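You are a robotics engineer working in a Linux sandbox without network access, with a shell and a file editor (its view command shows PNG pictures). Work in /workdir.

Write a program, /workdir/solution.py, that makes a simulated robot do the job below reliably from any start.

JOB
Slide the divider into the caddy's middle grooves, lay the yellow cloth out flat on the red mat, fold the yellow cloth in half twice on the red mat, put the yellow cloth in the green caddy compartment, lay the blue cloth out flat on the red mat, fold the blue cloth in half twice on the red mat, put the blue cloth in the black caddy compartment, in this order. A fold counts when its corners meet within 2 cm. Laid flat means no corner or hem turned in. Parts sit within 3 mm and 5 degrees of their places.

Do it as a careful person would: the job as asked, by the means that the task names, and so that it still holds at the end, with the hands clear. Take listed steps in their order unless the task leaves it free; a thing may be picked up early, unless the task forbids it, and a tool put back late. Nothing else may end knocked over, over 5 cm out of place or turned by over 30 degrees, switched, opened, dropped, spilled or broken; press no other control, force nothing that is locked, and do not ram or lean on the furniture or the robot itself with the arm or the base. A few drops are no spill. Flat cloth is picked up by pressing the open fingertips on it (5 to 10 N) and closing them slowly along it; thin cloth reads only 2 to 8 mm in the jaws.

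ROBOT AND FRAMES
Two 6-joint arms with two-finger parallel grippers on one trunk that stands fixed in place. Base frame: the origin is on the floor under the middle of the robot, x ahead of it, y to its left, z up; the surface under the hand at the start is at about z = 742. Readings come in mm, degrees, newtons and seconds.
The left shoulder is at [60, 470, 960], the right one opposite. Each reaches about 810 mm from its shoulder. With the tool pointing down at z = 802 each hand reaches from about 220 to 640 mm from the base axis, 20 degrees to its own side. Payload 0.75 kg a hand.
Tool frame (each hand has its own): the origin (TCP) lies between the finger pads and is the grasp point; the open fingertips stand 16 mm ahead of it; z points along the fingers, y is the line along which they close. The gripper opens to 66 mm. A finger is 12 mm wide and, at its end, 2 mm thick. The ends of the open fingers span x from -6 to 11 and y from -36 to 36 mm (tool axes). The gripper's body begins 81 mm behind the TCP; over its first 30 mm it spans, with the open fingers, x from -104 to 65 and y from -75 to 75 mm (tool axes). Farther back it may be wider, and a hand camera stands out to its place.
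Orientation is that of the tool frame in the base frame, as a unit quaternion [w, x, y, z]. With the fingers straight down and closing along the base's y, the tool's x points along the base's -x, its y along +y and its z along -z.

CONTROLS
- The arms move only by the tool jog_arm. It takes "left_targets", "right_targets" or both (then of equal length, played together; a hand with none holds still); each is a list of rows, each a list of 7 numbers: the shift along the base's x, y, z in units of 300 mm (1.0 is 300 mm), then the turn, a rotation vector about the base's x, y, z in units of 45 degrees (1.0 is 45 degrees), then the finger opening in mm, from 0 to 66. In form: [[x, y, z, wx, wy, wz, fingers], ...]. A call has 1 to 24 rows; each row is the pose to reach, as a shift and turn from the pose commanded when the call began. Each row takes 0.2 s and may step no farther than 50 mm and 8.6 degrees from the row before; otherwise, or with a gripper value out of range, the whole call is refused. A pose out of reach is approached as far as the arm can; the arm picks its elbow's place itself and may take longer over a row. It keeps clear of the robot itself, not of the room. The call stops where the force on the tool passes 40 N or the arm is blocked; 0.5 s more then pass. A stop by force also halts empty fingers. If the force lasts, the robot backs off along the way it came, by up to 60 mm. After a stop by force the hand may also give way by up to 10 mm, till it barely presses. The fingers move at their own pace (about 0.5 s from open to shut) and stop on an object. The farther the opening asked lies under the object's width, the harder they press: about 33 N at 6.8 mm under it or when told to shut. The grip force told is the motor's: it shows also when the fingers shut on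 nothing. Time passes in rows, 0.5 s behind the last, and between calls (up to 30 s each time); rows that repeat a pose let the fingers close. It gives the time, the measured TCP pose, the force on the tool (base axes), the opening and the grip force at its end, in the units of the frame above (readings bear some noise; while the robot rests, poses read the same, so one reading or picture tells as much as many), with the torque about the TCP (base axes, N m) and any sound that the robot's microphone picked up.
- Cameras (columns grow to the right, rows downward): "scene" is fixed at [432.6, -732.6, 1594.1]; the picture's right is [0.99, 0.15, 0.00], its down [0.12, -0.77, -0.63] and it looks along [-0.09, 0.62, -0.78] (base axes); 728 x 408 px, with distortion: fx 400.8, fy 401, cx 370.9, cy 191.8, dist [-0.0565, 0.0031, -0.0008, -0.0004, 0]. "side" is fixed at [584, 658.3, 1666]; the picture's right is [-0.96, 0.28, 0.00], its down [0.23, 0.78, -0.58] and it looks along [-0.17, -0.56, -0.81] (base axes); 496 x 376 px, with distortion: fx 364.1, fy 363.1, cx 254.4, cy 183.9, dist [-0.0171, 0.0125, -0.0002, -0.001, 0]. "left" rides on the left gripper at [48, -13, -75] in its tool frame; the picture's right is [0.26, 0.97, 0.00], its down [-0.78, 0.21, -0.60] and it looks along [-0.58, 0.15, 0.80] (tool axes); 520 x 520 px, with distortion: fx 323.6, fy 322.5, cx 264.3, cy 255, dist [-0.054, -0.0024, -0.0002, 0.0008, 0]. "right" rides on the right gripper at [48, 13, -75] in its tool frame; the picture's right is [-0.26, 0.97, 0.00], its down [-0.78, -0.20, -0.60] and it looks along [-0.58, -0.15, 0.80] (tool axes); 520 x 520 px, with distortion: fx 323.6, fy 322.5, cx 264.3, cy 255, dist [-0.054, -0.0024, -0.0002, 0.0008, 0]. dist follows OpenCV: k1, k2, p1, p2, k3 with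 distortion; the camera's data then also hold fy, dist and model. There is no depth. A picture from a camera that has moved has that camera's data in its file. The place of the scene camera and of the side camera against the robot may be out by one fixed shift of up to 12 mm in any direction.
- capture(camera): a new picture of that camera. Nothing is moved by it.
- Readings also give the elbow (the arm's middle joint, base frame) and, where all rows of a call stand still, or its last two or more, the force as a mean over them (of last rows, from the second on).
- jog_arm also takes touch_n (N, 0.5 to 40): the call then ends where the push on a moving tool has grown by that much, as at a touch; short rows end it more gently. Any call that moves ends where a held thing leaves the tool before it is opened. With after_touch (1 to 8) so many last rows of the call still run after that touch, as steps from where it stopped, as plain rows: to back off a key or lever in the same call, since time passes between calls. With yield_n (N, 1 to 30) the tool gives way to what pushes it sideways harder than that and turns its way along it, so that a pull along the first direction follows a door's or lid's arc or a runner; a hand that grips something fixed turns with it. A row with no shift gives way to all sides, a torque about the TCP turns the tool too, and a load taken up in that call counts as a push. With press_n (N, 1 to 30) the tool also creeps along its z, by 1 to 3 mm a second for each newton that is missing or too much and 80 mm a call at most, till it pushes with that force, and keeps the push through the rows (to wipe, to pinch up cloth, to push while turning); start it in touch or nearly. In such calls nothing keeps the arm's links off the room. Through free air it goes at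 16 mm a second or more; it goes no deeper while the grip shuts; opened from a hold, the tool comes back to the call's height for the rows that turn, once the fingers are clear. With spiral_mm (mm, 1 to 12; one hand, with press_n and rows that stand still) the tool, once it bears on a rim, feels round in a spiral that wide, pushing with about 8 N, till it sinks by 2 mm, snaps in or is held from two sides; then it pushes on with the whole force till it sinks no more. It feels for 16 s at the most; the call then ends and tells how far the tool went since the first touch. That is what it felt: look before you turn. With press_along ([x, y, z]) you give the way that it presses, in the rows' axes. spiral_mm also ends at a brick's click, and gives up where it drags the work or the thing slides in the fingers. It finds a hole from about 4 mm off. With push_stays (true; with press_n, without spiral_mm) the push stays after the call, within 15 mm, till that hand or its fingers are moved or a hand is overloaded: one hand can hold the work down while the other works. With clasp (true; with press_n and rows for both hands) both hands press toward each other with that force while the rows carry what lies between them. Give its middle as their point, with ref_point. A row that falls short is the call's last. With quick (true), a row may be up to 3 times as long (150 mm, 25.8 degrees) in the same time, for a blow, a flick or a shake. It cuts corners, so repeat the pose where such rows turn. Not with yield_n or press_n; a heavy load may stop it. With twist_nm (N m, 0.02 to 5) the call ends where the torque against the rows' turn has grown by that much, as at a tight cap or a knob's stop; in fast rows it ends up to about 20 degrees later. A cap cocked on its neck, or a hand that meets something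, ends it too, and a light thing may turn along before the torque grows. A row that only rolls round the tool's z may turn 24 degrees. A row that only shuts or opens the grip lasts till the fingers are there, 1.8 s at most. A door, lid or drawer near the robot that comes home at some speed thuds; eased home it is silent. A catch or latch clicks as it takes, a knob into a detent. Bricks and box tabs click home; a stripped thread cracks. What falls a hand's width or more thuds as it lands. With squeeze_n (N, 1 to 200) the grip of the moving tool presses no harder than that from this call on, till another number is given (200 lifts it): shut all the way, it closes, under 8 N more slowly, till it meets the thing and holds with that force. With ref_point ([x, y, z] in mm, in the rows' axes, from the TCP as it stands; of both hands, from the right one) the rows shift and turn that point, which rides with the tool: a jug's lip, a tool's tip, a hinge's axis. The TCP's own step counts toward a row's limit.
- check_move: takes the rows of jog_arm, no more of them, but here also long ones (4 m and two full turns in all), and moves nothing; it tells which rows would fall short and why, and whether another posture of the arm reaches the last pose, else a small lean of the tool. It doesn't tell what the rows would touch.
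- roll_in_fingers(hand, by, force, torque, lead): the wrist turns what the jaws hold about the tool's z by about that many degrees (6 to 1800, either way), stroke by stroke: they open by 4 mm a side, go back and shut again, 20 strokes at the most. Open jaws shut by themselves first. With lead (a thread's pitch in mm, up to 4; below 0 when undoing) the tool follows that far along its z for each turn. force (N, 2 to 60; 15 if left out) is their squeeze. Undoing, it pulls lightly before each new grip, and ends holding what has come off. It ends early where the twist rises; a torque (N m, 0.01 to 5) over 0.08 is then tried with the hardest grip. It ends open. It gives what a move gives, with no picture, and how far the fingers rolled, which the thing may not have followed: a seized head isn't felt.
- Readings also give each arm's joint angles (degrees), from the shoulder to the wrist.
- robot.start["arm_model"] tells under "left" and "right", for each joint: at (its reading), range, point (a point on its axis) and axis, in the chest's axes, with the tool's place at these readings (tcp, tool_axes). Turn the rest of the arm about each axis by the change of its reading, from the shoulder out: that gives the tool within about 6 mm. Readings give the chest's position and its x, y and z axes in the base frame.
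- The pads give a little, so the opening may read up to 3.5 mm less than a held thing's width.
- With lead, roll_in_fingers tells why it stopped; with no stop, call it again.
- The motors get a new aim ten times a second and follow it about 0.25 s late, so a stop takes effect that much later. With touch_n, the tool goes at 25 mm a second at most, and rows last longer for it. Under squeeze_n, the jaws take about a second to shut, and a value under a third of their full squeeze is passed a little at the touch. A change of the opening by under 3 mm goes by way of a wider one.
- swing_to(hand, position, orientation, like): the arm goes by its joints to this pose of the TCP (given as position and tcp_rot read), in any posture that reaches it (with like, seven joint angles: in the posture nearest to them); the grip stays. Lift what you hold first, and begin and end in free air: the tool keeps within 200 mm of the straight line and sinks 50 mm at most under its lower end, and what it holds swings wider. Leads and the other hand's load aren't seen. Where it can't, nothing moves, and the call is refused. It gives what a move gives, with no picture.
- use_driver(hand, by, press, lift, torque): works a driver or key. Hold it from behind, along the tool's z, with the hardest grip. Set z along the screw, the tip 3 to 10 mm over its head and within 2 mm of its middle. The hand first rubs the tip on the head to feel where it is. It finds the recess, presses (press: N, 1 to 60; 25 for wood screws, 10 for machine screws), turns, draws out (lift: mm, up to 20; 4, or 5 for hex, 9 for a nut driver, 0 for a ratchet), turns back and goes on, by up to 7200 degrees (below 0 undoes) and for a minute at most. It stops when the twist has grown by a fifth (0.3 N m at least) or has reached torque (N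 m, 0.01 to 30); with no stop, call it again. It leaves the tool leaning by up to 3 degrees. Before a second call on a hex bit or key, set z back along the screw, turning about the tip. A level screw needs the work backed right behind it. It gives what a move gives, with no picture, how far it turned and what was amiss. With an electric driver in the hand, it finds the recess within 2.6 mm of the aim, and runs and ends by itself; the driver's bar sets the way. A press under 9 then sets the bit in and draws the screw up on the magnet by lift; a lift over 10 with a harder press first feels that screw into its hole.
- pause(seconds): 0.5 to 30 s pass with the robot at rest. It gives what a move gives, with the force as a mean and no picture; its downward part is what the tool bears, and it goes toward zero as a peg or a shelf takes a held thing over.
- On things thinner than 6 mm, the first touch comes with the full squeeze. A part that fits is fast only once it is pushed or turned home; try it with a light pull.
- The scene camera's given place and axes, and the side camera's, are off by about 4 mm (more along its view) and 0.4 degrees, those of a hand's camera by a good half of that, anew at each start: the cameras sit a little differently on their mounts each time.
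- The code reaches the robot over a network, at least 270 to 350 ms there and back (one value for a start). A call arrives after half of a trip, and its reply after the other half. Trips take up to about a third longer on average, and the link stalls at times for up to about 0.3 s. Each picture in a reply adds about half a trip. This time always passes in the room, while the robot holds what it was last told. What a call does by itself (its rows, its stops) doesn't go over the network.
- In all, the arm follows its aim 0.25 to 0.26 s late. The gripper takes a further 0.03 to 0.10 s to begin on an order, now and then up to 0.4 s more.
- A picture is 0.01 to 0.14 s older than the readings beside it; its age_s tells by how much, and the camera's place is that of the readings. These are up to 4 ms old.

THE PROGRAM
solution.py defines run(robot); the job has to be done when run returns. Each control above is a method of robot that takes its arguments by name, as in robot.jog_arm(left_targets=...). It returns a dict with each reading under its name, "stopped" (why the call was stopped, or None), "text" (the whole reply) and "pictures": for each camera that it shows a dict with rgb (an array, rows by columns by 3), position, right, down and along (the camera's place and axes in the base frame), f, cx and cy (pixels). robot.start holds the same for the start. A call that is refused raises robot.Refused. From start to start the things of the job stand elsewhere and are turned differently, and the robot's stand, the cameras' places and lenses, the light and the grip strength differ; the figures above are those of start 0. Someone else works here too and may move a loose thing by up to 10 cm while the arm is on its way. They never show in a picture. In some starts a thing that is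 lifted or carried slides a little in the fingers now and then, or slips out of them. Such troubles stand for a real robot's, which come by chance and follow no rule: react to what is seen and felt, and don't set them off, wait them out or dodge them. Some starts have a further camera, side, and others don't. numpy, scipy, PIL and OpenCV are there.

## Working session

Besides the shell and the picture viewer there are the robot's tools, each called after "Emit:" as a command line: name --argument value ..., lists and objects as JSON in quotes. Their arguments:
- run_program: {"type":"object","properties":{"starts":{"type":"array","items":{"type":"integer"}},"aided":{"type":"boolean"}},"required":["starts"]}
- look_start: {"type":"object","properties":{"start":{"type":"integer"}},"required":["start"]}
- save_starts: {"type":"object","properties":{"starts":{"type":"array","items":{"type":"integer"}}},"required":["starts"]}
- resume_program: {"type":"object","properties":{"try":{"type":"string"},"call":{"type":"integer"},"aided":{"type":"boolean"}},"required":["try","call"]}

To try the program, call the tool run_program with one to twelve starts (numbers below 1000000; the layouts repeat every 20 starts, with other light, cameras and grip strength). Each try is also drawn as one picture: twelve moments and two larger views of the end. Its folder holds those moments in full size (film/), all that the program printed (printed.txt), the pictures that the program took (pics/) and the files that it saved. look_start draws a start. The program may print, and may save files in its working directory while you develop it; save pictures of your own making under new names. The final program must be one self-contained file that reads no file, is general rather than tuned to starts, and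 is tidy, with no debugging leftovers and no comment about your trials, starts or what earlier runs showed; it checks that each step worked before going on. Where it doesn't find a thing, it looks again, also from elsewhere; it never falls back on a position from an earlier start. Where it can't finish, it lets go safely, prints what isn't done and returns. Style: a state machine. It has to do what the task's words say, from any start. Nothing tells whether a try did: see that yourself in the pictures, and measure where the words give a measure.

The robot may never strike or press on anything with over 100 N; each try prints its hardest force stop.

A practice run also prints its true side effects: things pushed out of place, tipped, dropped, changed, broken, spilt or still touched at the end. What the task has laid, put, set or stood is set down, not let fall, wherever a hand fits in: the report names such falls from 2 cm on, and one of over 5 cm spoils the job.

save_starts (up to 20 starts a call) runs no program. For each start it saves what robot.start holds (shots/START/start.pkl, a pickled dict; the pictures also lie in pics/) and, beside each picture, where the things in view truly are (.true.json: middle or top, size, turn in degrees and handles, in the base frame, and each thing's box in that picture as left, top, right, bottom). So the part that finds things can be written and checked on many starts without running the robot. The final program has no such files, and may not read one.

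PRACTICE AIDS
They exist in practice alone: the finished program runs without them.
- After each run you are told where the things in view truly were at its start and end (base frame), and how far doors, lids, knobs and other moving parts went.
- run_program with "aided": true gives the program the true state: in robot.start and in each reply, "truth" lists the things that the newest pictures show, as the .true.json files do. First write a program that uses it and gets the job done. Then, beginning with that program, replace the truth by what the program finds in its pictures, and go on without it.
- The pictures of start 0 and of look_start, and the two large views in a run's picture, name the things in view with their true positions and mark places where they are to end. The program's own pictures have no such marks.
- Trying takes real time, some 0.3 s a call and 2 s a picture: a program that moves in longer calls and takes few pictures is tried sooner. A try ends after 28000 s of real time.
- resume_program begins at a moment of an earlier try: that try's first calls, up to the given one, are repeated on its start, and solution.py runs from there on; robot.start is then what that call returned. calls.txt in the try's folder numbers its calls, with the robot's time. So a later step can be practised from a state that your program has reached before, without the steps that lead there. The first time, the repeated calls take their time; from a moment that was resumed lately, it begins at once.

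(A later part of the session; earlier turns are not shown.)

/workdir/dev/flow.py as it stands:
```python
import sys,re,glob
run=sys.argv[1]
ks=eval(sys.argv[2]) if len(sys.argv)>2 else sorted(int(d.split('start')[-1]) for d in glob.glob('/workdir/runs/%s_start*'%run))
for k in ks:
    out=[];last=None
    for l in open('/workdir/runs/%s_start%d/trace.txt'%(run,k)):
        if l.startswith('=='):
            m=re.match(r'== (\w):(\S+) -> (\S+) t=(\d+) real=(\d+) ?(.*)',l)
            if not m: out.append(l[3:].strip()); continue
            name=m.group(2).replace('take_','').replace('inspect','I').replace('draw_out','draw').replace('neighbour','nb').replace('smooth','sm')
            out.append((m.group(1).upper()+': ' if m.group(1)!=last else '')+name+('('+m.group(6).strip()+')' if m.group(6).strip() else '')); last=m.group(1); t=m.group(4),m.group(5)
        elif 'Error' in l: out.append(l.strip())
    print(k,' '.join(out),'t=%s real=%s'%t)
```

```bash
cd /workdir; cat src/b_view.py; ls runs | sed 's/_start.*//' | uniq -c | tail -8
```

```text
# ---------------------------------------------------------------- pictures

def disc(radius):
    return cv2.getStructuringElement(cv2.MORPH_ELLIPSE, (2 * radius + 1, 2 * radius + 1))


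def morph(mask, operation, radius):
    return cv2.morphologyEx(mask.astype(np.uint8), operation, disc(radius)) > 0


def largest_part(mask):
    labels, count = ndimage.label(mask)
    return labels == 1 + np.bincount(labels.ravel())[1:].argmax() if count else mask


class Colours:
    """Log ratios of red and of blue to green, and the brightness."""

    def __init__(self, red, blue, bright):
        self.red, self.blue, self.bright = red, blue, bright

    def is_mat(self):
        return (self.red > 0.42) & (self.blue > -0.26) & (self.blue < 0.2) & (self.bright > 38)

    def is_table(self):
        return (np.abs(self.red) < 0.16) & (np.abs(self.blue) < 0.14) & (self.bright > 72)

    def is_yellow(self):
        return (self.blue < -0.8) & (self.red < 0.55) & (self.red > 0.05) & (self.bright > 35)

    def is_blue(self):
        return (self.blue > 0.13) & (self.red < -0.08) & (self.bright > 34)

    def is_green(self):
        return (self.red < -0.17) & (self.blue < -0.1) & (self.bright > 35)

    def is_brown(self, low, high):
        """Whether the hue lies in a range, on a scale from red at 0 to yellow at 1."""
        red, blue = np.exp(self.red), np.exp(self.blue)
        hue = (1 - blue) / np.maximum(red - blue, 1e-3)
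        return (hue > low) & (hue < high) & (self.red - self.blue > 0.3) & (self.bright > 30)


class View(Colours):
    """A picture, its camera's pose, and its colours freed of the camera's cast."""

    MAT_TINT = np.array([0.70, -0.04])

    def __init__(self, picture, cast=None):
        self.rgb = np.asarray(picture["rgb"]).astype(np.float32)
        self.height, self.width = self.rgb.shape[:2]
        self.position = np.array(picture["position"], float)
        axes = np.array([picture["right"], picture["down"], picture["along"]], float)
        self.axes = Rotation.from_matrix(axes).as_matrix()
        self.focal = np.array([picture["f"], picture.get("fy", picture["f"])], float)
        self.centre = np.array([picture["cx"], picture["cy"]], float)
        self.dist = np.array(picture.get("dist", np.zeros(5)), float)
        smooth = cv2.GaussianBlur(self.rgb, (0, 0), 0.8) + 2.0
        tint = np.log(smooth[..., [0, 2]] / smooth[..., [1]])
        mat = (tint[..., 0] > 0.48) & (np.abs(tint[..., 1] + 0.12) < 0.22) & (smooth[..., 0] > 60)
        self.cast = np.median(tint[mat], axis=0) - self.MAT_TINT if cast is None and mat.sum() > 3000 else cast
        tint -= (0.03, -0.08) if self.cast is None else self.cast
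        super().__init__(tint[..., 0], tint[..., 1], smooth.max(axis=2))
        self.clear = np.pad(np.ones((self.height - 6, self.width - 6), np.uint8), 3)

    def project(self, points):
        local = (np.atleast_2d(points) - self.position) @ self.axes.T
        depth = np.maximum(local[:, 2], 1.0)
        x, y = local[:, 0] / depth, local[:, 1] / depth
        k1, k2, p1, p2, k3 = self.dist
        r2 = np.minimum(x * x + y * y, 3.0)
        radial = 1 + r2 * (k1 + r2 * (k2 + r2 * k3))
        u = x * radial + 2 * p1 * x * y + p2 * (r2 + 2 * x * x)
        v = y * radial + p1 * (r2 + 2 * y * y) + 2 * p2 * x * y
        pixels = np.c_[u, v] * self.focal + self.centre
        pixels[(local[:, 2] < 1.0) | (r2 >= 3.0)] = -1e4
        return pixels

    def local_rays(self, pixels):
        matrix = np.array([[self.focal[0], 0, self.centre[0]], [0, self.focal[1], self.centre[1]], [0, 0, 1]])
        flat = cv2.undistortPoints(np.asarray(pixels, float).reshape(-1, 1, 2), matrix, self.dist).reshape(-1, 2)
        return np.c_[flat, np.ones(len(flat))]

    def on_plane(self, pixels, z):
        rays = self.local_rays(pixels) @ self.axes
        reach = (z - self.position[2]) / np.minimum(rays[:, 2], -1e-3)
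        return self.position[:2] + rays[:, :2] * reach[:, None]

    def inside(self, pixels, margin=0):
        return ((pixels >= margin) & (pixels <= [self.width - 1 - margin, self.height - 1 - margin])).all(axis=-1)

    def sample(self, image, pixels):
        pixels = np.asarray(pixels, float)
        return ndimage.map_coordinates(image, [pixels[..., 1], pixels[..., 0]], order=1, mode="nearest")

    def correct(self, shift, turned, pivot):
        """Move the camera with a rigid motion about a pivot."""
        self.position = pivot + shift + turned @ (self.position - pivot)
        self.axes = self.axes @ turned.T

    def colours_at(self, points):
        """The colours seen at a grid of points, black where the picture does not show them."""
        pixels = self.project(points.reshape(-1, 3)).astype(np.float32).reshape(*points.shape[:2], 2)
        return Colours(*(cv2.remap(layer.astype(np.float32), pixels, None, cv2.INTER_LINEAR)
                         for layer in (self.red, self.blue, self.bright * self.clear)))

    def blank_out(self, points):
        """Disregard the part of the picture that a convex body with these corners covers."""
        local = (points - self.position) @ self.axes.T
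        pixels = local[:, :2] / np.maximum(local[:, 2:], 3) * self.focal + self.centre
        cv2.fillConvexPoly(self.clear, cv2.convexHull(np.clip(pixels, -3000, 3000).astype(np.int32)), 0)

    def edge_offsets(self, pixels, outward):
        """How far outward from these pixels, to a fraction, one colour gives way to another."""
        steps = np.arange(-3.5, 3.6, 0.5)
        line = pixels[:, None] + steps[None, :, None] * outward[:, None]
        colours = np.stack([self.sample(self.rgb[..., k], line) for k in range(3)], axis=-1)
        inner = colours[:, :2].mean(axis=1, keepdims=True)
        change = colours[:, -2:].mean(axis=1, keepdims=True) - inner
        share = ((colours - inner) * change).sum(axis=-1) / np.maximum((change ** 2).sum(axis=-1), 100)
        return steps[-1] + 0.25 - 0.5 * np.clip(share, 0, 1).sum(axis=1)

    def sharpness_at(self, points):
        """Pixels to the square millimetre of a level surface."""
        way = points - self.position
        distance = np.linalg.norm(way, axis=-1)
        return (self.focal[0] / distance) ** 2 * np.abs(way[..., 2]) / distance


def mat_border(view):
    """Pixels, to a fraction, where the mat ends and the bare table begins."""
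    mask = cv2.morphologyEx(view.is_mat().astype(np.uint8), cv2.MORPH_OPEN, np.ones((3, 3), np.uint8))
    outlines, _ = cv2.findContours(mask, cv2.RETR_LIST, cv2.CHAIN_APPROX_NONE)
    outlines = [o[::2, 0] for o in outlines if len(o) > 40]
    if not outlines:
        return np.zeros((0, 2))
    pixels = np.vstack(outlines).astype(float)
    pixels = pixels[view.inside(pixels, 7)]
    soft = cv2.GaussianBlur(mask.astype(np.float32), (0, 0), 2.5)
    outward = -np.c_[view.sample(cv2.Sobel(soft, cv2.CV_32F, 1, 0), pixels),
                     view.sample(cv2.Sobel(soft, cv2.CV_32F, 0, 1), pixels)]
    outward /= np.linalg.norm(outward, axis=1, keepdims=True) + 1e-9
    table = view.is_table().astype(np.float32)
    keep = (view.sample(table, pixels + 4 * outward) > 0.9) & (view.sample(table, pixels + 6 * outward) > 0.9)
    pixels, outward = pixels[keep], outward[keep]
    steps = np.arange(-3.5, 4.6, 0.5)
    green = view.sample(view.rgb[..., 1], pixels[:, None] + steps[None, :, None] * outward[:, None])
    inner, outer = green[:, :2].mean(axis=1, keepdims=True), green[:, -2:].mean(axis=1, keepdims=True)
    share = np.clip((green - inner) / np.maximum(outer - inner, 10), 0, 1)
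    offset = steps[-1] + 0.25 - 0.5 * share.sum(axis=1)
    return pixels + offset[:, None] * outward


def mat_misfit(mat, position, rays):
    """Angles in degrees by which rays miss the nearest edge of the mat, and the edges' numbers."""
    camera = mat.local(position)
    misses, gaps = [], []
    for axis, sign in ((0, 1), (0, -1), (1, 1), (1, -1)):
        z = TABLE_Z if sign * camera[axis] > MAT_HALF[axis] else MAT_Z
        point = at(mat.origin + sign * MAT_HALF[axis] * mat.axes[axis], z)
        normal = unit(np.cross(at(mat.axes[1 - axis], 0), point - position))
        spot = mat.local(position + rays * ((z - position[2]) / np.minimum(rays[:, 2], -1e-3))[:, None])
        misses.append(np.degrees(rays @ normal))
        gaps.append(np.hypot(spot[:, axis] - sign * MAT_HALF[axis],
                             np.maximum(np.abs(spot[:, 1 - axis]) - MAT_HALF[1 - axis], 0)))
    edge = np.argmin(gaps, axis=0)
    return np.array(misses)[edge, np.arange(len(rays))], edge


def fit_to_mat(view, mat, pivot, shift_sd, turn_sd):
    """The rigid motion that lays a camera's sight of the mat's edges onto the mat, with its covariance."""
    pixels = mat_border(view)
    if len(pixels) < 25:
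        return None
    rays = view.local_rays(pixels) @ view.axes
    rays /= np.linalg.norm(rays, axis=1, keepdims=True)
    prior = 1 / np.r_[np.broadcast_to(shift_sd, 3), np.broadcast_to(turn_sd, 3)]

    def misses(x):
        turned = turn(x[3:])
        return mat_misfit(mat, pivot + x[:3] + turned @ (view.position - pivot), rays @ turned.T)[0]

    x = np.zeros(6)
    for scale in (4.0, 2.0, 1.0, 0.5, 0.25, 0.15, 0.15):
        miss = misses(x)
        weight = 1 / (1 + (miss / scale) ** 2) / max(scale, 0.3)
        slope = np.column_stack([(misses(x + 1e-3 * step) - miss) / 1e-3 for step in np.eye(6)])
        slope[np.abs(slope).max(axis=1) > 5] = 0
        slope *= weight[:, None]
        information = slope.T @ slope + np.diag(prior ** 2)
        x -= np.linalg.solve(information, slope.T @ (miss * weight) + prior ** 2 * x)
    if np.mean(np.abs(misses(x)) < 0.3) < 0.5:
        return None
    return x, np.linalg.inv(information)


def find_mat(view):
    """The mat's middle and heading from a fixed camera's picture, or None."""
    labels, count = ndimage.label(ndimage.binary_opening(view.is_mat(), iterations=2))
    rows, columns = np.nonzero(labels)
    if len(rows) < 500:
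        return None
    spots = view.on_plane(np.c_[columns, rows], MAT_Z)
    within_reach = (np.abs(spots - [450, 0]) < [400, 450]).all(axis=1)
    if within_reach.sum() < 500:
        return None
    largest = np.bincount(labels[rows, columns][within_reach]).argmax()
    spots = spots[labels[rows, columns] == largest]
    rays = view.local_rays(mat_border(view)) @ view.axes
    rays /= np.linalg.norm(rays, axis=1, keepdims=True)
    middle, _, angle = cv2.minAreaRect(spots.astype(np.float32))

    def fitted(x):
        for scale in (1.5, 0.4):
            x = optimize.least_squares(lambda x: mat_misfit(Frame(x[:2], x[2]), view.position, rays)[0], x,
                                       loss="cauchy", f_scale=scale, x_scale=[3, 3, 1]).x
        return Frame(x[:2], x[2])

    def support(mat):
        miss, edge = mat_misfit(mat, view.position, rays)
        return np.bincount(edge[np.abs(miss) < 0.25], minlength=4)

    guesses = [[*(middle + 60 * np.array(shift)), yaw] for yaw in (0, wrap(angle, 90))
               for shift in ((0, 0), (1, 0), (-1, 0), (0, 1), (0, -1))]
    mat = max(map(fitted, guesses), key=lambda mat: support(mat).sum())
    return mat if (support(mat) >= 8).sum() >= 3 and support(mat).sum() > 0.7 * len(rays) else None
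     12 016
     12 017
      1 018
      1 019
     12 020
     12 021
     12 022
     12 023
```

```bash
cd /workdir/dev; cat t11.py; cat show.py; cat lib.py; cat build.sh; python3 flow.py 023 | sed 's/np.float64//g' | cut -c1-900 | head -30
```

```text
import sys; sys.path.insert(0,'/workdir/dev')
from charts import *
# the tail corner through the first steps: last picture before the tail pinch, and after lay_open / smooth
ims=[]
for k in eval(sys.argv[2]):
    run='/workdir/runs/%s_start%d'%(sys.argv[1],k); C=caps(run); sts=states(run)
    col='yellow' if sts[[i for i,s in enumerate(sts) if s[0]!='d'][0]][0]=='y' else 'blue'
    nb=[i for i,s in enumerate(sts) if 'neighbour' in s][0]
    row=[]
    for st,what in ((col[0]+':take_tail1','see'),(sts[nb-1],'take')):
        ps=[(c,p) for c,p,r in C if r['tag'].startswith(st+' ') and r['tag'].endswith(what) and c in HANDS]
        c,p=ps[0]; ch=Chart(mat_of(run),col,[view_of(p)])
        P=ch.outline()[0]; xy=P[(P@np.array([-0.75,-0.65])).argmax()]
        row.append((c,p,xy+[15,15],st))
    for st in sts[nb+1],sts[nb+3],sts[nb+5]:
        ps=[(c,p) for c,p,r in C if r['tag'].startswith(st+' ') and 'see' in r['tag'] and c=='right']
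        if not ps: row.append(None); continue
        c,p=ps[0]; ch=Chart(mat_of(run),col,[view_of(p)]); P=ch.outline()[0]; xy=P[(P@np.array([0.7,-0.7])).argmax()]
        row.append((c,p,xy+[-15,15],st))
    for e in row:
        if e is None: ims.append(np.zeros((320,320,3),np.uint8)); continue
        c,p,xy,st=e; v=view_of(p); u=v.project(np.array([at(xy,743)]))[0]; h=int(55*v.f/length(at(xy,743)-v.position)) if hasattr(v,'f') else int(55*323/length(at(xy,743)-v.position))
        im=cv2.resize(cv2.getRectSubPix(p['rgb'][:,:,::-1].copy(),(2*h,2*h),(float(u[0]),float(u[1]))),(320,320),interpolation=cv2.INTER_CUBIC)
        cv2.putText(im,'%d %s'%(k,st[2:]),(5,20),0,0.6,(0,255,0),2); ims.append(im)
grid(ims,5,'/workdir/pics/o.png')
import sys; sys.path.insert(0,'/workdir/dev')
from lib import *
def pics(run, pats, cams=None, half=330, centre=(450,20,880)):
    out=[]
    for k,p,r in caps(run):
        if any(re.search(t, r['tag']) for t in pats) and (cams is None or k in cams):
            im=p['rgb'][:,:,::-1].copy()
            if k in('scene','side'):
                u,v=proj(p,[centre])[0]; h=int(half*p['f']/np.linalg.norm(np.array(centre)-p['position']))
                im=cv2.getRectSubPix(im,(2*h,2*h),(float(u),float(v))); im=cv2.resize(im,(520,520),interpolation=cv2.INTER_CUBIC)
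            cv2.putText(im,'%s %s %s'%(run.split('start')[-1],k[:2],r['tag']),(5,28),0,0.95,(0,255,0),2)
            out.append(im)
    return out
import re
if __name__=='__main__':
    ims=[]
    for k in eval(sys.argv[2]):
        ims+=pics('/workdir/runs/%s_start%d'%(sys.argv[1],k),sys.argv[3].split(','),sys.argv[6].split(',') if len(sys.argv)>6 else None)
    grid(ims,int(sys.argv[4]),'/workdir/pics/o.png',int(sys.argv[5]))
import glob
for _f in sorted(glob.glob('/workdir/src/*.py')):
    exec(compile(open(_f).read(), _f, 'exec'))
from tools import *
def qmat(q): return Rotation.from_quat([q[1], q[2], q[3], q[0]]).as_matrix()
def truth_of(i):
    d = {}
    for f in glob.glob(f'/workdir/shots/{i % 20}/pics/*.true.json'):
        for t in json.load(open(f))['things']: d[t['name']] = t
    return d
np.set_printoptions(suppress=True, precision=2, linewidth=170)
def view_of(p): return View(p, p.get('cast'))
def fix_casts(run):
    first = {}; out = caps(run)
    for k, p, r in out: p['cast'] = first.setdefault(k, p.get('cast'))
    return out
def draw_chart(ch, views, scale=0.6, marks=()):
    local = np.stack(np.meshgrid(*map(np.arange, ch.LOW, ch.HIGH), indexing="ij"), axis=-1)
    pts = np.concatenate([ch.mat.world(local), np.full((*local.shape[:2], 1), 743.5)], axis=-1)
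    acc = np.zeros((*pts.shape[:2], 3)); W = np.zeros(pts.shape[:2]) + 1e-12
    for v in views:
        px = v.project(pts.reshape(-1, 3)).astype(np.float32).reshape(*pts.shape[:2], 2)
        im = cv2.remap(v.rgb, px, None, cv2.INTER_CUBIC); c = v.colours_at(pts)
        good = (c.is_mat() | c.is_table() | c.is_blue() | (c.blue < -0.5) & (c.bright > 35) | (c.bright > 90))
        w = (v.sharpness_at(pts) * (0.02 * (c.bright > 0) + cv2.GaussianBlur(morph(good, cv2.MORPH_CLOSE, 4).astype(np.float32), (0, 0), 2))) ** 4
        acc += w[..., None] * im; W += w
    im = np.clip(acc / W[..., None] * 1.15, 0, 255).astype(np.uint8)[::-1, ::-1, ::-1].copy()
    def P(xy):
        c = ch.HIGH - 1 - ch.mat.local(xy); return (int(c[1]), int(c[0]))
    if ch.area > 500:
        o, free = ch.outline()
        for p, f in zip(o[::4], free[::4]): cv2.circle(im, P(p), 1, (0, 255, 0) if f else (255, 0, 255), -1)
        for c in ch.corners():
            cv2.circle(im, P(c.tip), 6, (255, 255, 255), 1); cv2.putText(im, '%.0f/%.1f' % (c.angle, c.doubt), P(c.tip - 12 * c.inward), 0, 0.55, (255, 255, 255), 2)
    for m in marks: cv2.drawMarker(im, P(m), (255, 255, 0), 0, 14, 2)
    return cv2.resize(im, None, fx=scale, fy=scale, interpolation=cv2.INTER_AREA)
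def mat_of(run):
    return Frame(**{k: v for k, v in pickle.load(open(sorted(glob.glob(run + '/cp_*.pkl'))[0], 'rb'))['mat'].items() if k != 'axes'})
def hand_view(p, r, hand):
    v = view_of(p); rd = r['reading']; raw = View(dict(p, **p['raw']))
    R = v.axes.T @ raw.axes; pos = v.position + R @ (np.array(rd[hand + '_position']) - raw.position); M = R @ qmat(rd[hand + '_tcp_rot'])
    for part in FINGER_PARTS + [0, rd[hand + '_opening'] / 2 - 1, 0]:
        for side in (1, -1): v.blank_out(pos + part * [1, side, 1] @ M.T)
    return v
def any_view(k, p, r): return hand_view(p, r, k) if k in HANDS else view_of(p)
#!/bin/bash
# build.sh [experiment.py ...]: concatenates src (and the hooks with an experiment) into solution.py
cd /workdir
if [ -n "$1" ]; then cat src/*.py dev/hook.py "$@" > solution.py; else cat src/*.py > solution.py; fi
python3 -m py_compile solution.py && date
143 D: find_mat1 find1 grasp1 carry1 insert1 check1 check1 B: I1(28k [174 154 113 194] m28 r30) any1(([73.0, 249.0], 0.6)) draw1 tail1((2.1, -0.0, 337)) nb1 I2(76k [296 264 291 255] m8 r10) sm1 I3(78k [292 275 297 259] m12 r8) unroll1 I4(87k [295 295 299 297] m5 r4 l20@2) fold_once1((20, 8)) check_once1(45.2k [137 293 158 299] b[ 5  7  7 13] [[139.0, 153.0], [152.0, 151.0]]) bare_hem1 hem1(((0.09), 1.8)) fold_twice1 check_twice1(26.4k [186 127 234  68] b[18  6 47  9]) peel1((8.0, 179)) draw2 tail2(None) comb1 tail3(None) draw3 tail4(None) comb2 tail5(None) draw4 tail6((1.1, 1.3, 189)) comb3 tail7((3.1, 1.3, 199)) I5(22k [114 174 106 202] m12 r22) any2(([60.0, 87.0], 1.1)) draw5 tail8((2.1, 1.1, 248)) comb4 tail9((1.9, -0.1, 265)) draw6 tail10((2.0, 0.7, 326)) nb2 I6(70k [282 254 265 263] m16 r14) sm2 CLOCK I7 t=683 real=2743
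144 D: find_mat1 find1 grasp1 carry1 insert1 reseat1 carry2 insert2 reseat2 carry3 insert3 check1 check1 Y: I1(25k [161 179 170 146] m51 r25) any1(([-97.0, 219.0], 0.5)) draw1 tail1((1.7, 0.9, 313)) nb1 I2(37k [187 365 180 114] m16 r36) any2(([-83.0, 135.0], 3.3)) I3(37k [187 366 182 114] m16 r36) any3(([156.0, -161.0], 2.8)) draw2 tail2((5.1, 1.4, 291)) comb1 tail3((5.6, 1.6, 299)) draw3 tail4((0.9, 0.2, 298)) nb2 I4(65k [249 334 233 213] m42 r43) sm1 I5(58k [244 205 205 292] m31 r39) sm2 I6(57k [273 197 174 304] m52 r39) sm3 I7(52k [243 223 195 241] m19 r28) sm4 I8(52k [245 215 196 246] m22 r34) any4(([-191.0, -76.0], 3.0)) draw4 tail5((2.7, 1.6, 181)) comb2 tail6((2.0, 1.7, 181)) draw5 tail7((1.4, 0.4, 234)) comb3 tail8((2.5, 1.3, 264)) draw6 tail9((1.6, 2.7, 237)) comb4 tail10((1.7, 2.6, 237)) CLOCK I9 t=683 real=2639
145 D: find_mat1 find1 grasp1 carry1 insert1 check1 check1 Y: I1(24k [157 179 172 141] m52 r25) any1(([-98.0, 220.0], 0.9)) draw1 tail1((1.4, 1.0, 311)) nb1 I2(34k [209  76 295 239] m30 r70) any2(([-9.0, 144.0], 0.7)) draw2 tail2((1.2, 0.7, 235)) comb1 tail3((5.0, 1.9, 265)) draw3 tail4((1.3, 0.8, 332)) nb2 I3(66k [267 289 252 204] m48 r33) sm1 I4(71k [271 263 298 244] m17 r13) unroll1 I5(86k [292 294 298 296] m12 r8 l137@1) pull1 I6(87k [297 295 295 297] m12 r8 l107@2) free_corner1((2, 'along')) I7(84k [302 281 282 301] m13 r10 l185@2) pull2 I8(86k [300 293 287 299] m12 r9 l134@2) unroll2 I9(86k [297 295 293 295] m11 r7 l79@2) pull3 I10(87k [300 297 292 297] m11 r8 l98@2) sm2 I11(76k [297 256 292 262] m14 r14) unroll3 I12(87k [299 296 297 296] m13 r9 l135@2) free_corner2((2, 'along')) I13(82k [304 278 274 301] m14 r11) pull4 I14(86k [299 291 291 297] m13 r10 l171@2) free_corner3((2, 'al
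146 D: find_mat1 find1 grasp1 carry1 insert1 check1 check1 Y: I1(24k [243 154 107 162] m33 r29) any1(([-98.0, 218.0], 1.3)) draw1 tail1((1.6, 0.8, 323)) nb1 I2(78k [313 283 266 264] m17 r18) sm1 I3(77k [301 263 292 258] m3 r13) unroll1 I4(88k [299 296 295 299] m7 r5 l51@0) fold_once1((20, 8)) check_once1(43.8k [141 293 139 301] b[3 7 5 4] [[141.0, 133.0], [153.0, 134.0]]) bare_hem1 hem1(((0.42), 1.7)) check_once2(42.0k [113 283 132 296] b[ 3 32  4 21] [[114.0, 130.0], [123.0, 148.0]]) bare_hem2 hem2(((0.59), 1.3)) check_once3(41.7k [108 281 134 295] b[ 4 34  4 24] [[107.0, 133.0], [119.0, 148.0]]) bare_hem3 hem3(((0.04), 1.5)) fold_twice1 check_twice1(26.7k [202 135 171  99] b[19 31 19 24]) peel1(None) draw2 tail2((1.3, 0.2, 239)) comb1 tail3((2.6, 1.0, 261)) draw3 tail4((1.4, 0.3, 237)) comb2 tail5((2.3, 0.1, 292)) nb2 draw4 tail6((3.0, 1.0, 278)) comb3 tail7((3.9, 0.3, 327)) draw5 CLOC
147 D: find_mat1 find1 grasp1 carry1 insert1 check1 check1 Y: I1(24k [161 174 168 144] m50 r24) any1(([-97.0, 219.0], 1.0)) draw1 tail1((1.7, 1.2, 308)) nb1 I2(36k [237  59 306 241] m33 r65) any2(([2.0, 180.0], 1.3)) draw2 tail2((0.5, 0.4, 354)) nb2 I3(69k [295 236 253 268] m15 r24) sm1 I4(73k [281 251 297 262] m8 r7) unroll1 I5(87k [296 293 298 297] m9 r7 l53@1) pull1 I6(87k [298 296 295 297] m8 r6 l39@1) fold_once1((16, 2)) check_once1(44.9k [136 299 146 300] b[4 6 2 9] [[136.0, 145.0], [146.0, 152.0]]) bare_hem1 hem1(((0.0), 1.6)) fold_twice1 check_twice1(22.4k [136 151 127 143] b[ 3  6 13 11]) peel1((0.8, 19)) draw3 tail3((0.9, -0.2, 291)) nb3 I7(66k [254 274 246 243] m39 r30) sm2 I8(63k [219 265 311 205] m32 r31) unroll2 CLOCK I9 t=687 real=2501
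148 D: find_mat1 find1 grasp1 carry1 insert1 check1 check1 Y: I1(25k [161 178 168 145] m49 r24) any1(([-97.0, 219.0], 0.9)) draw1 tail1((2.0, 0.9, 314)) nb1 I2(72k [342 262 207 262] m29 r46) sm1 I3(76k [290 251 296 275] m10 r7) unroll1 I4(88k [297 298 298 296] m4 r3 l4@1) pull1 I5(88k [299 297 297 298] m4 r3 l4@3) fold_once1((12, 2)) check_once1(44.5k [138 297 144 298] b[3 7 3 4] [[136.0, 142.0], [153.0, 129.0]]) bare_hem1 hem1(((0.47), 1.5)) check_once2(43.2k [144 273 132 300] b[16  7  3 15] [[142.0, 131.0], [155.0, 144.0]]) peel1((1.3, 27)) draw2 tail2((1.2, -0.1, 286)) nb2 I6(28k [166 333 161 116] m37 r32) any2(([209.0, 117.0], 1.3)) draw3 tail3(None) comb1 tail4(None) draw4 tail5(None) comb2 tail6((3.3, 1.4, 208)) draw5 tail7((2.5, 1.0, 164)) comb3 tail8((1.2, -0.2, 192)) CLOCK draw6 t=692 real=2776
149 D: find_mat1 find1 grasp1 carry1 insert1 check1 check1 Y: I1(25k [164 171 168 147] m47 r24) any1(([-97.0, 220.0], 1.0)) draw1 tail1((2.2, 0.2, 324)) nb1 I2(72k [297 248 236 286] m21 r24) sm1 I3(74k [290 271 289 248] m11 r10) unroll1 I4(86k [294 294 296 297] m8 r6 l44@1) pull1 I5(87k [296 297 294 296] m7 r5 l31@1) fold_once1((20, 2)) I6(36k [134 245 144 291] m20 r13) any2(([-98.0, -108.0], 1.8)) draw2 tail2((1.1, 1.2, 180)) comb1 tail3((3.6, 1.4, 246)) draw3 tail4((0.9, 0.2, 235)) comb2 tail5((1.6, 0.7, 226)) draw4 I7(26k [129 278  91 243] m18 r22) any3(([7.0, -30.0], 2.1)) draw5 tail6((1.1, 0.1, 175)) comb3 tail7((2.0, 0.6, 197)) draw6 tail8((1.3, 0.7, 285)) comb4 tail9((1.0, -0.2, 339)) nb2 I8(76k [276 244 295 293] m11 r8) sm2 I9(74k [288 274 295 244] m17 r12) unroll2 CLOCK I10 t=686 real=2814
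150 D: find_mat1 find1 grasp1 carry1 insert1 check1 check1 B: I1(28k [179 143 127 195] m24 r28) any1(([73.0, 249.0], 0.6)) draw1 tail1((3.9, 1.5, 334)) comb1 tail2((2.3, 0.6, 322)) nb1 I2(70k [281 225 291 271] m13 r12) sm1 I3(71k [287 233 291 268] m12 r12) unroll1 I4(87k [295 293 299 295] m10 r7 l86@2) pull1 I5(88k [298 298 298 299] m10 r7 l83@2) free_corner1((2, 'along')) I6(83k [305 277 274 306] m13 r12 l271@2) pull2 I7(87k [303 292 286 301] m13 r10 l215@2) unroll2 I8(87k [300 298 289 296] m10 r7 l101@2) free_corner2((2, 'across')) I9(80k [303 271 266 300] m7 r6) pull3 I10(86k [303 293 282 299] m9 r7 l92@2) sm2 I11(78k [298 278 292 259] m11 r7) unroll3 I12(88k [297 296 299 296] m9 r6 l65@2) pull4 I13(88k [295 298 298 296] m10 r7 l77@2) free_corner3((2, 'along')) I14(85k [300 286 285 300] m8 r5 l48@2) pull5 I15(87k [298 295 292 297] m9 r6 l72@2) free_corner4((2, 'along')) I16(85k [302 2
151 D: find_mat1 find1 grasp1 carry1 insert1 check1 check1 B: I1(28k [171 140 149 210] m27 r27) any1(([73.0, 249.0], 0.6)) draw1 tail1((2.4, 0.7, 339)) nb1 I2(71k [303 267 269 240] m19 r13) sm1 I3(75k [295 263 294 252] m11 r12) unroll1 I4(87k [294 294 299 295] m10 r7 l70@0) fold_once1((12, 14)) check_once1(42.6k [132 296 141 302] b[ 2  8  3 41] [[131.0, 157.0], [148.0, 144.0]]) bare_hem1 hem1(((0.04), 1.3)) fold_twice1 check_twice1(21.8k [143 144 137 151] b[5 5 5 6]) peel1((4.0, 27)) draw2 tail2((1.8, 0.1, 299)) nb2 I5(74k [294 250 281 272] m14 r9) sm2 I6(75k [288 269 296 250] m10 r7) unroll2 I7(87k [292 297 300 293] m15 r11 l236@0) free_corner1((0, 'along')) I8(83k [274 298 307 282] m17 r14 l348@0) pull1 I9(86k [284 295 300 296] m12 r9 l170@0) unroll3 I10(87k [292 296 301 298] m14 r10 l185@0) free_corner2((0, 'across')) I11(81k [264 301 309 271] m11 r9) pull2 I12(82k [273 296 300 285] m
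152 D: find_mat1 find1 grasp1 carry1 insert1 check1 check1 B: I1(27k [178 140 128 197] m26 r29) any1(([73.0, 249.0], 0.6)) draw1 tail1((2.4, 0.8, 340)) comb1 tail2((1.6, 0.1, 339)) nb1 I2(73k [297 234 280 271] m16 r12) sm1 I3(74k [290 246 292 269] m11 r16) unroll1 I4(87k [296 296 295 299] m10 r7 l63@2) fold_once1((20, 14)) check_once1(43.6k [128 293 145 302] b[ 3 11  4  5] [[136.0, 146.0], [143.0, 145.0]]) bare_hem1 hem1(((0.67), 1.5)) check_once2(42.5k [122 291 145 300] b[ 2 18  2  9] [[126.0, 146.0], [131.0, 149.0]]) bare_hem2 hem2(((0.34), 1.1)) fold_twice1 check_twice1(26.5k [183 117 142 134] b[35  3 20 20]) peel1((3.9, 5)) I5(46k [208 169 201 247] m18 r27) any2(([-36.0, 108.0], 1.2)) draw2 tail3((4.4, 1.5, 276)) comb2 tail4((5.8, 1.4, 324)) draw3 tail5((6.2, 1.5, 315)) comb3 tail6((6.0, 1.4, 317)) draw4 tail7((6.1, 1.5, 296)) comb4 tail8((6.3, 1.5, 324)) CLOCK I6 t=688 real=2600
153 D: find_mat1 find1 grasp1 carry1 insert1 check1 check1 B: I1(27k [177 142 127 192] m24 r29) any1(([73.0, 250.0], 0.7)) draw1 tail1((4.4, 1.1, 332)) comb1 tail2((3.3, 0.9, 301)) draw2 tail3((2.0, 0.3, 334)) nb1 I2(69k [315 240 251 253] m30 r22) sm1 I3(74k [282 271 301 241] m13 r15) unroll1 I4(87k [293 298 298 295] m11 r8 l94@2) free_corner1((2, 'along')) I5(84k [297 285 285 299] m11 r8 l175@2) pull1 I6(87k [298 295 292 298] m10 r7 l88@2) free_corner2((2, 'along')) I7(83k [301 278 281 302] m11 r9 l191@2) pull2 I8(85k [304 288 280 302] m10 r7 l160@2) unroll2 I9(87k [300 298 287 297] m10 r7 l73@2) pull3 I10(88k [301 299 291 299] m10 r7 l87@2) free_corner3((2, 'along')) I11(84k [302 278 285 304] m9 r8 l131@2) pull4 I12(87k [303 291 288 301] m9 r6 l109@2) fold_once1((16, 8)) check_once1(43.6k [130 297 141 302] b[ 2 11  2  4] [[136.0, 93.0], [145.0, 111.0]]) bare_hem1 hem1(((0.0), 1.5)) fol
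154 D: find_mat1 find1 grasp1 carry1 insert1 check1 check1 B: I1(28k [171 140 148 210] m27 r27) any1(([73.0, 249.0], 0.6)) draw1 tail1((3.1, 1.4, 344)) comb1 tail2((2.3, 1.0, 336)) draw2 tail3((2.3, 1.0, 341)) nb1 I2(74k [293 255 289 258] m7 r6) sm1 I3(78k [280 277 301 262] m13 r12) unroll1 I4(87k [294 296 298 296] m11 r7 l84@2) free_corner1((2, 'along')) I5(84k [299 284 286 299] m13 r9 l185@2) pull1 I6(87k [298 296 292 298] m11 r8 l94@2) free_corner2((2, 'along')) I7(84k [301 281 280 303] m12 r9 l185@2) pull2 I8(86k [302 294 285 299] m13 r9 l179@2) unroll2 I9(87k [299 297 289 297] m10 r7 l82@2) free_corner3((2, 'along')) I10(85k [302 286 283 301] m12 r9 l186@2) pull3 I11(87k [302 295 288 299] m12 r9 l159@2) fold_once1((12, 8)) check_once1(43.9k [138 294 145 297] b[4 7 3 3] [[137.0, 131.0], [147.0, 149.0]]) bare_hem1 hem1(((0.27), 1.8)) fold_twice1 check_twice1(24.5k [171 125 134 139] b[
```

```bash
cd /workdir/dev; rm -f ../pics/o.png; python3 t11.py 023 "[143,150,151,152]"
```

```text
(no output)
```

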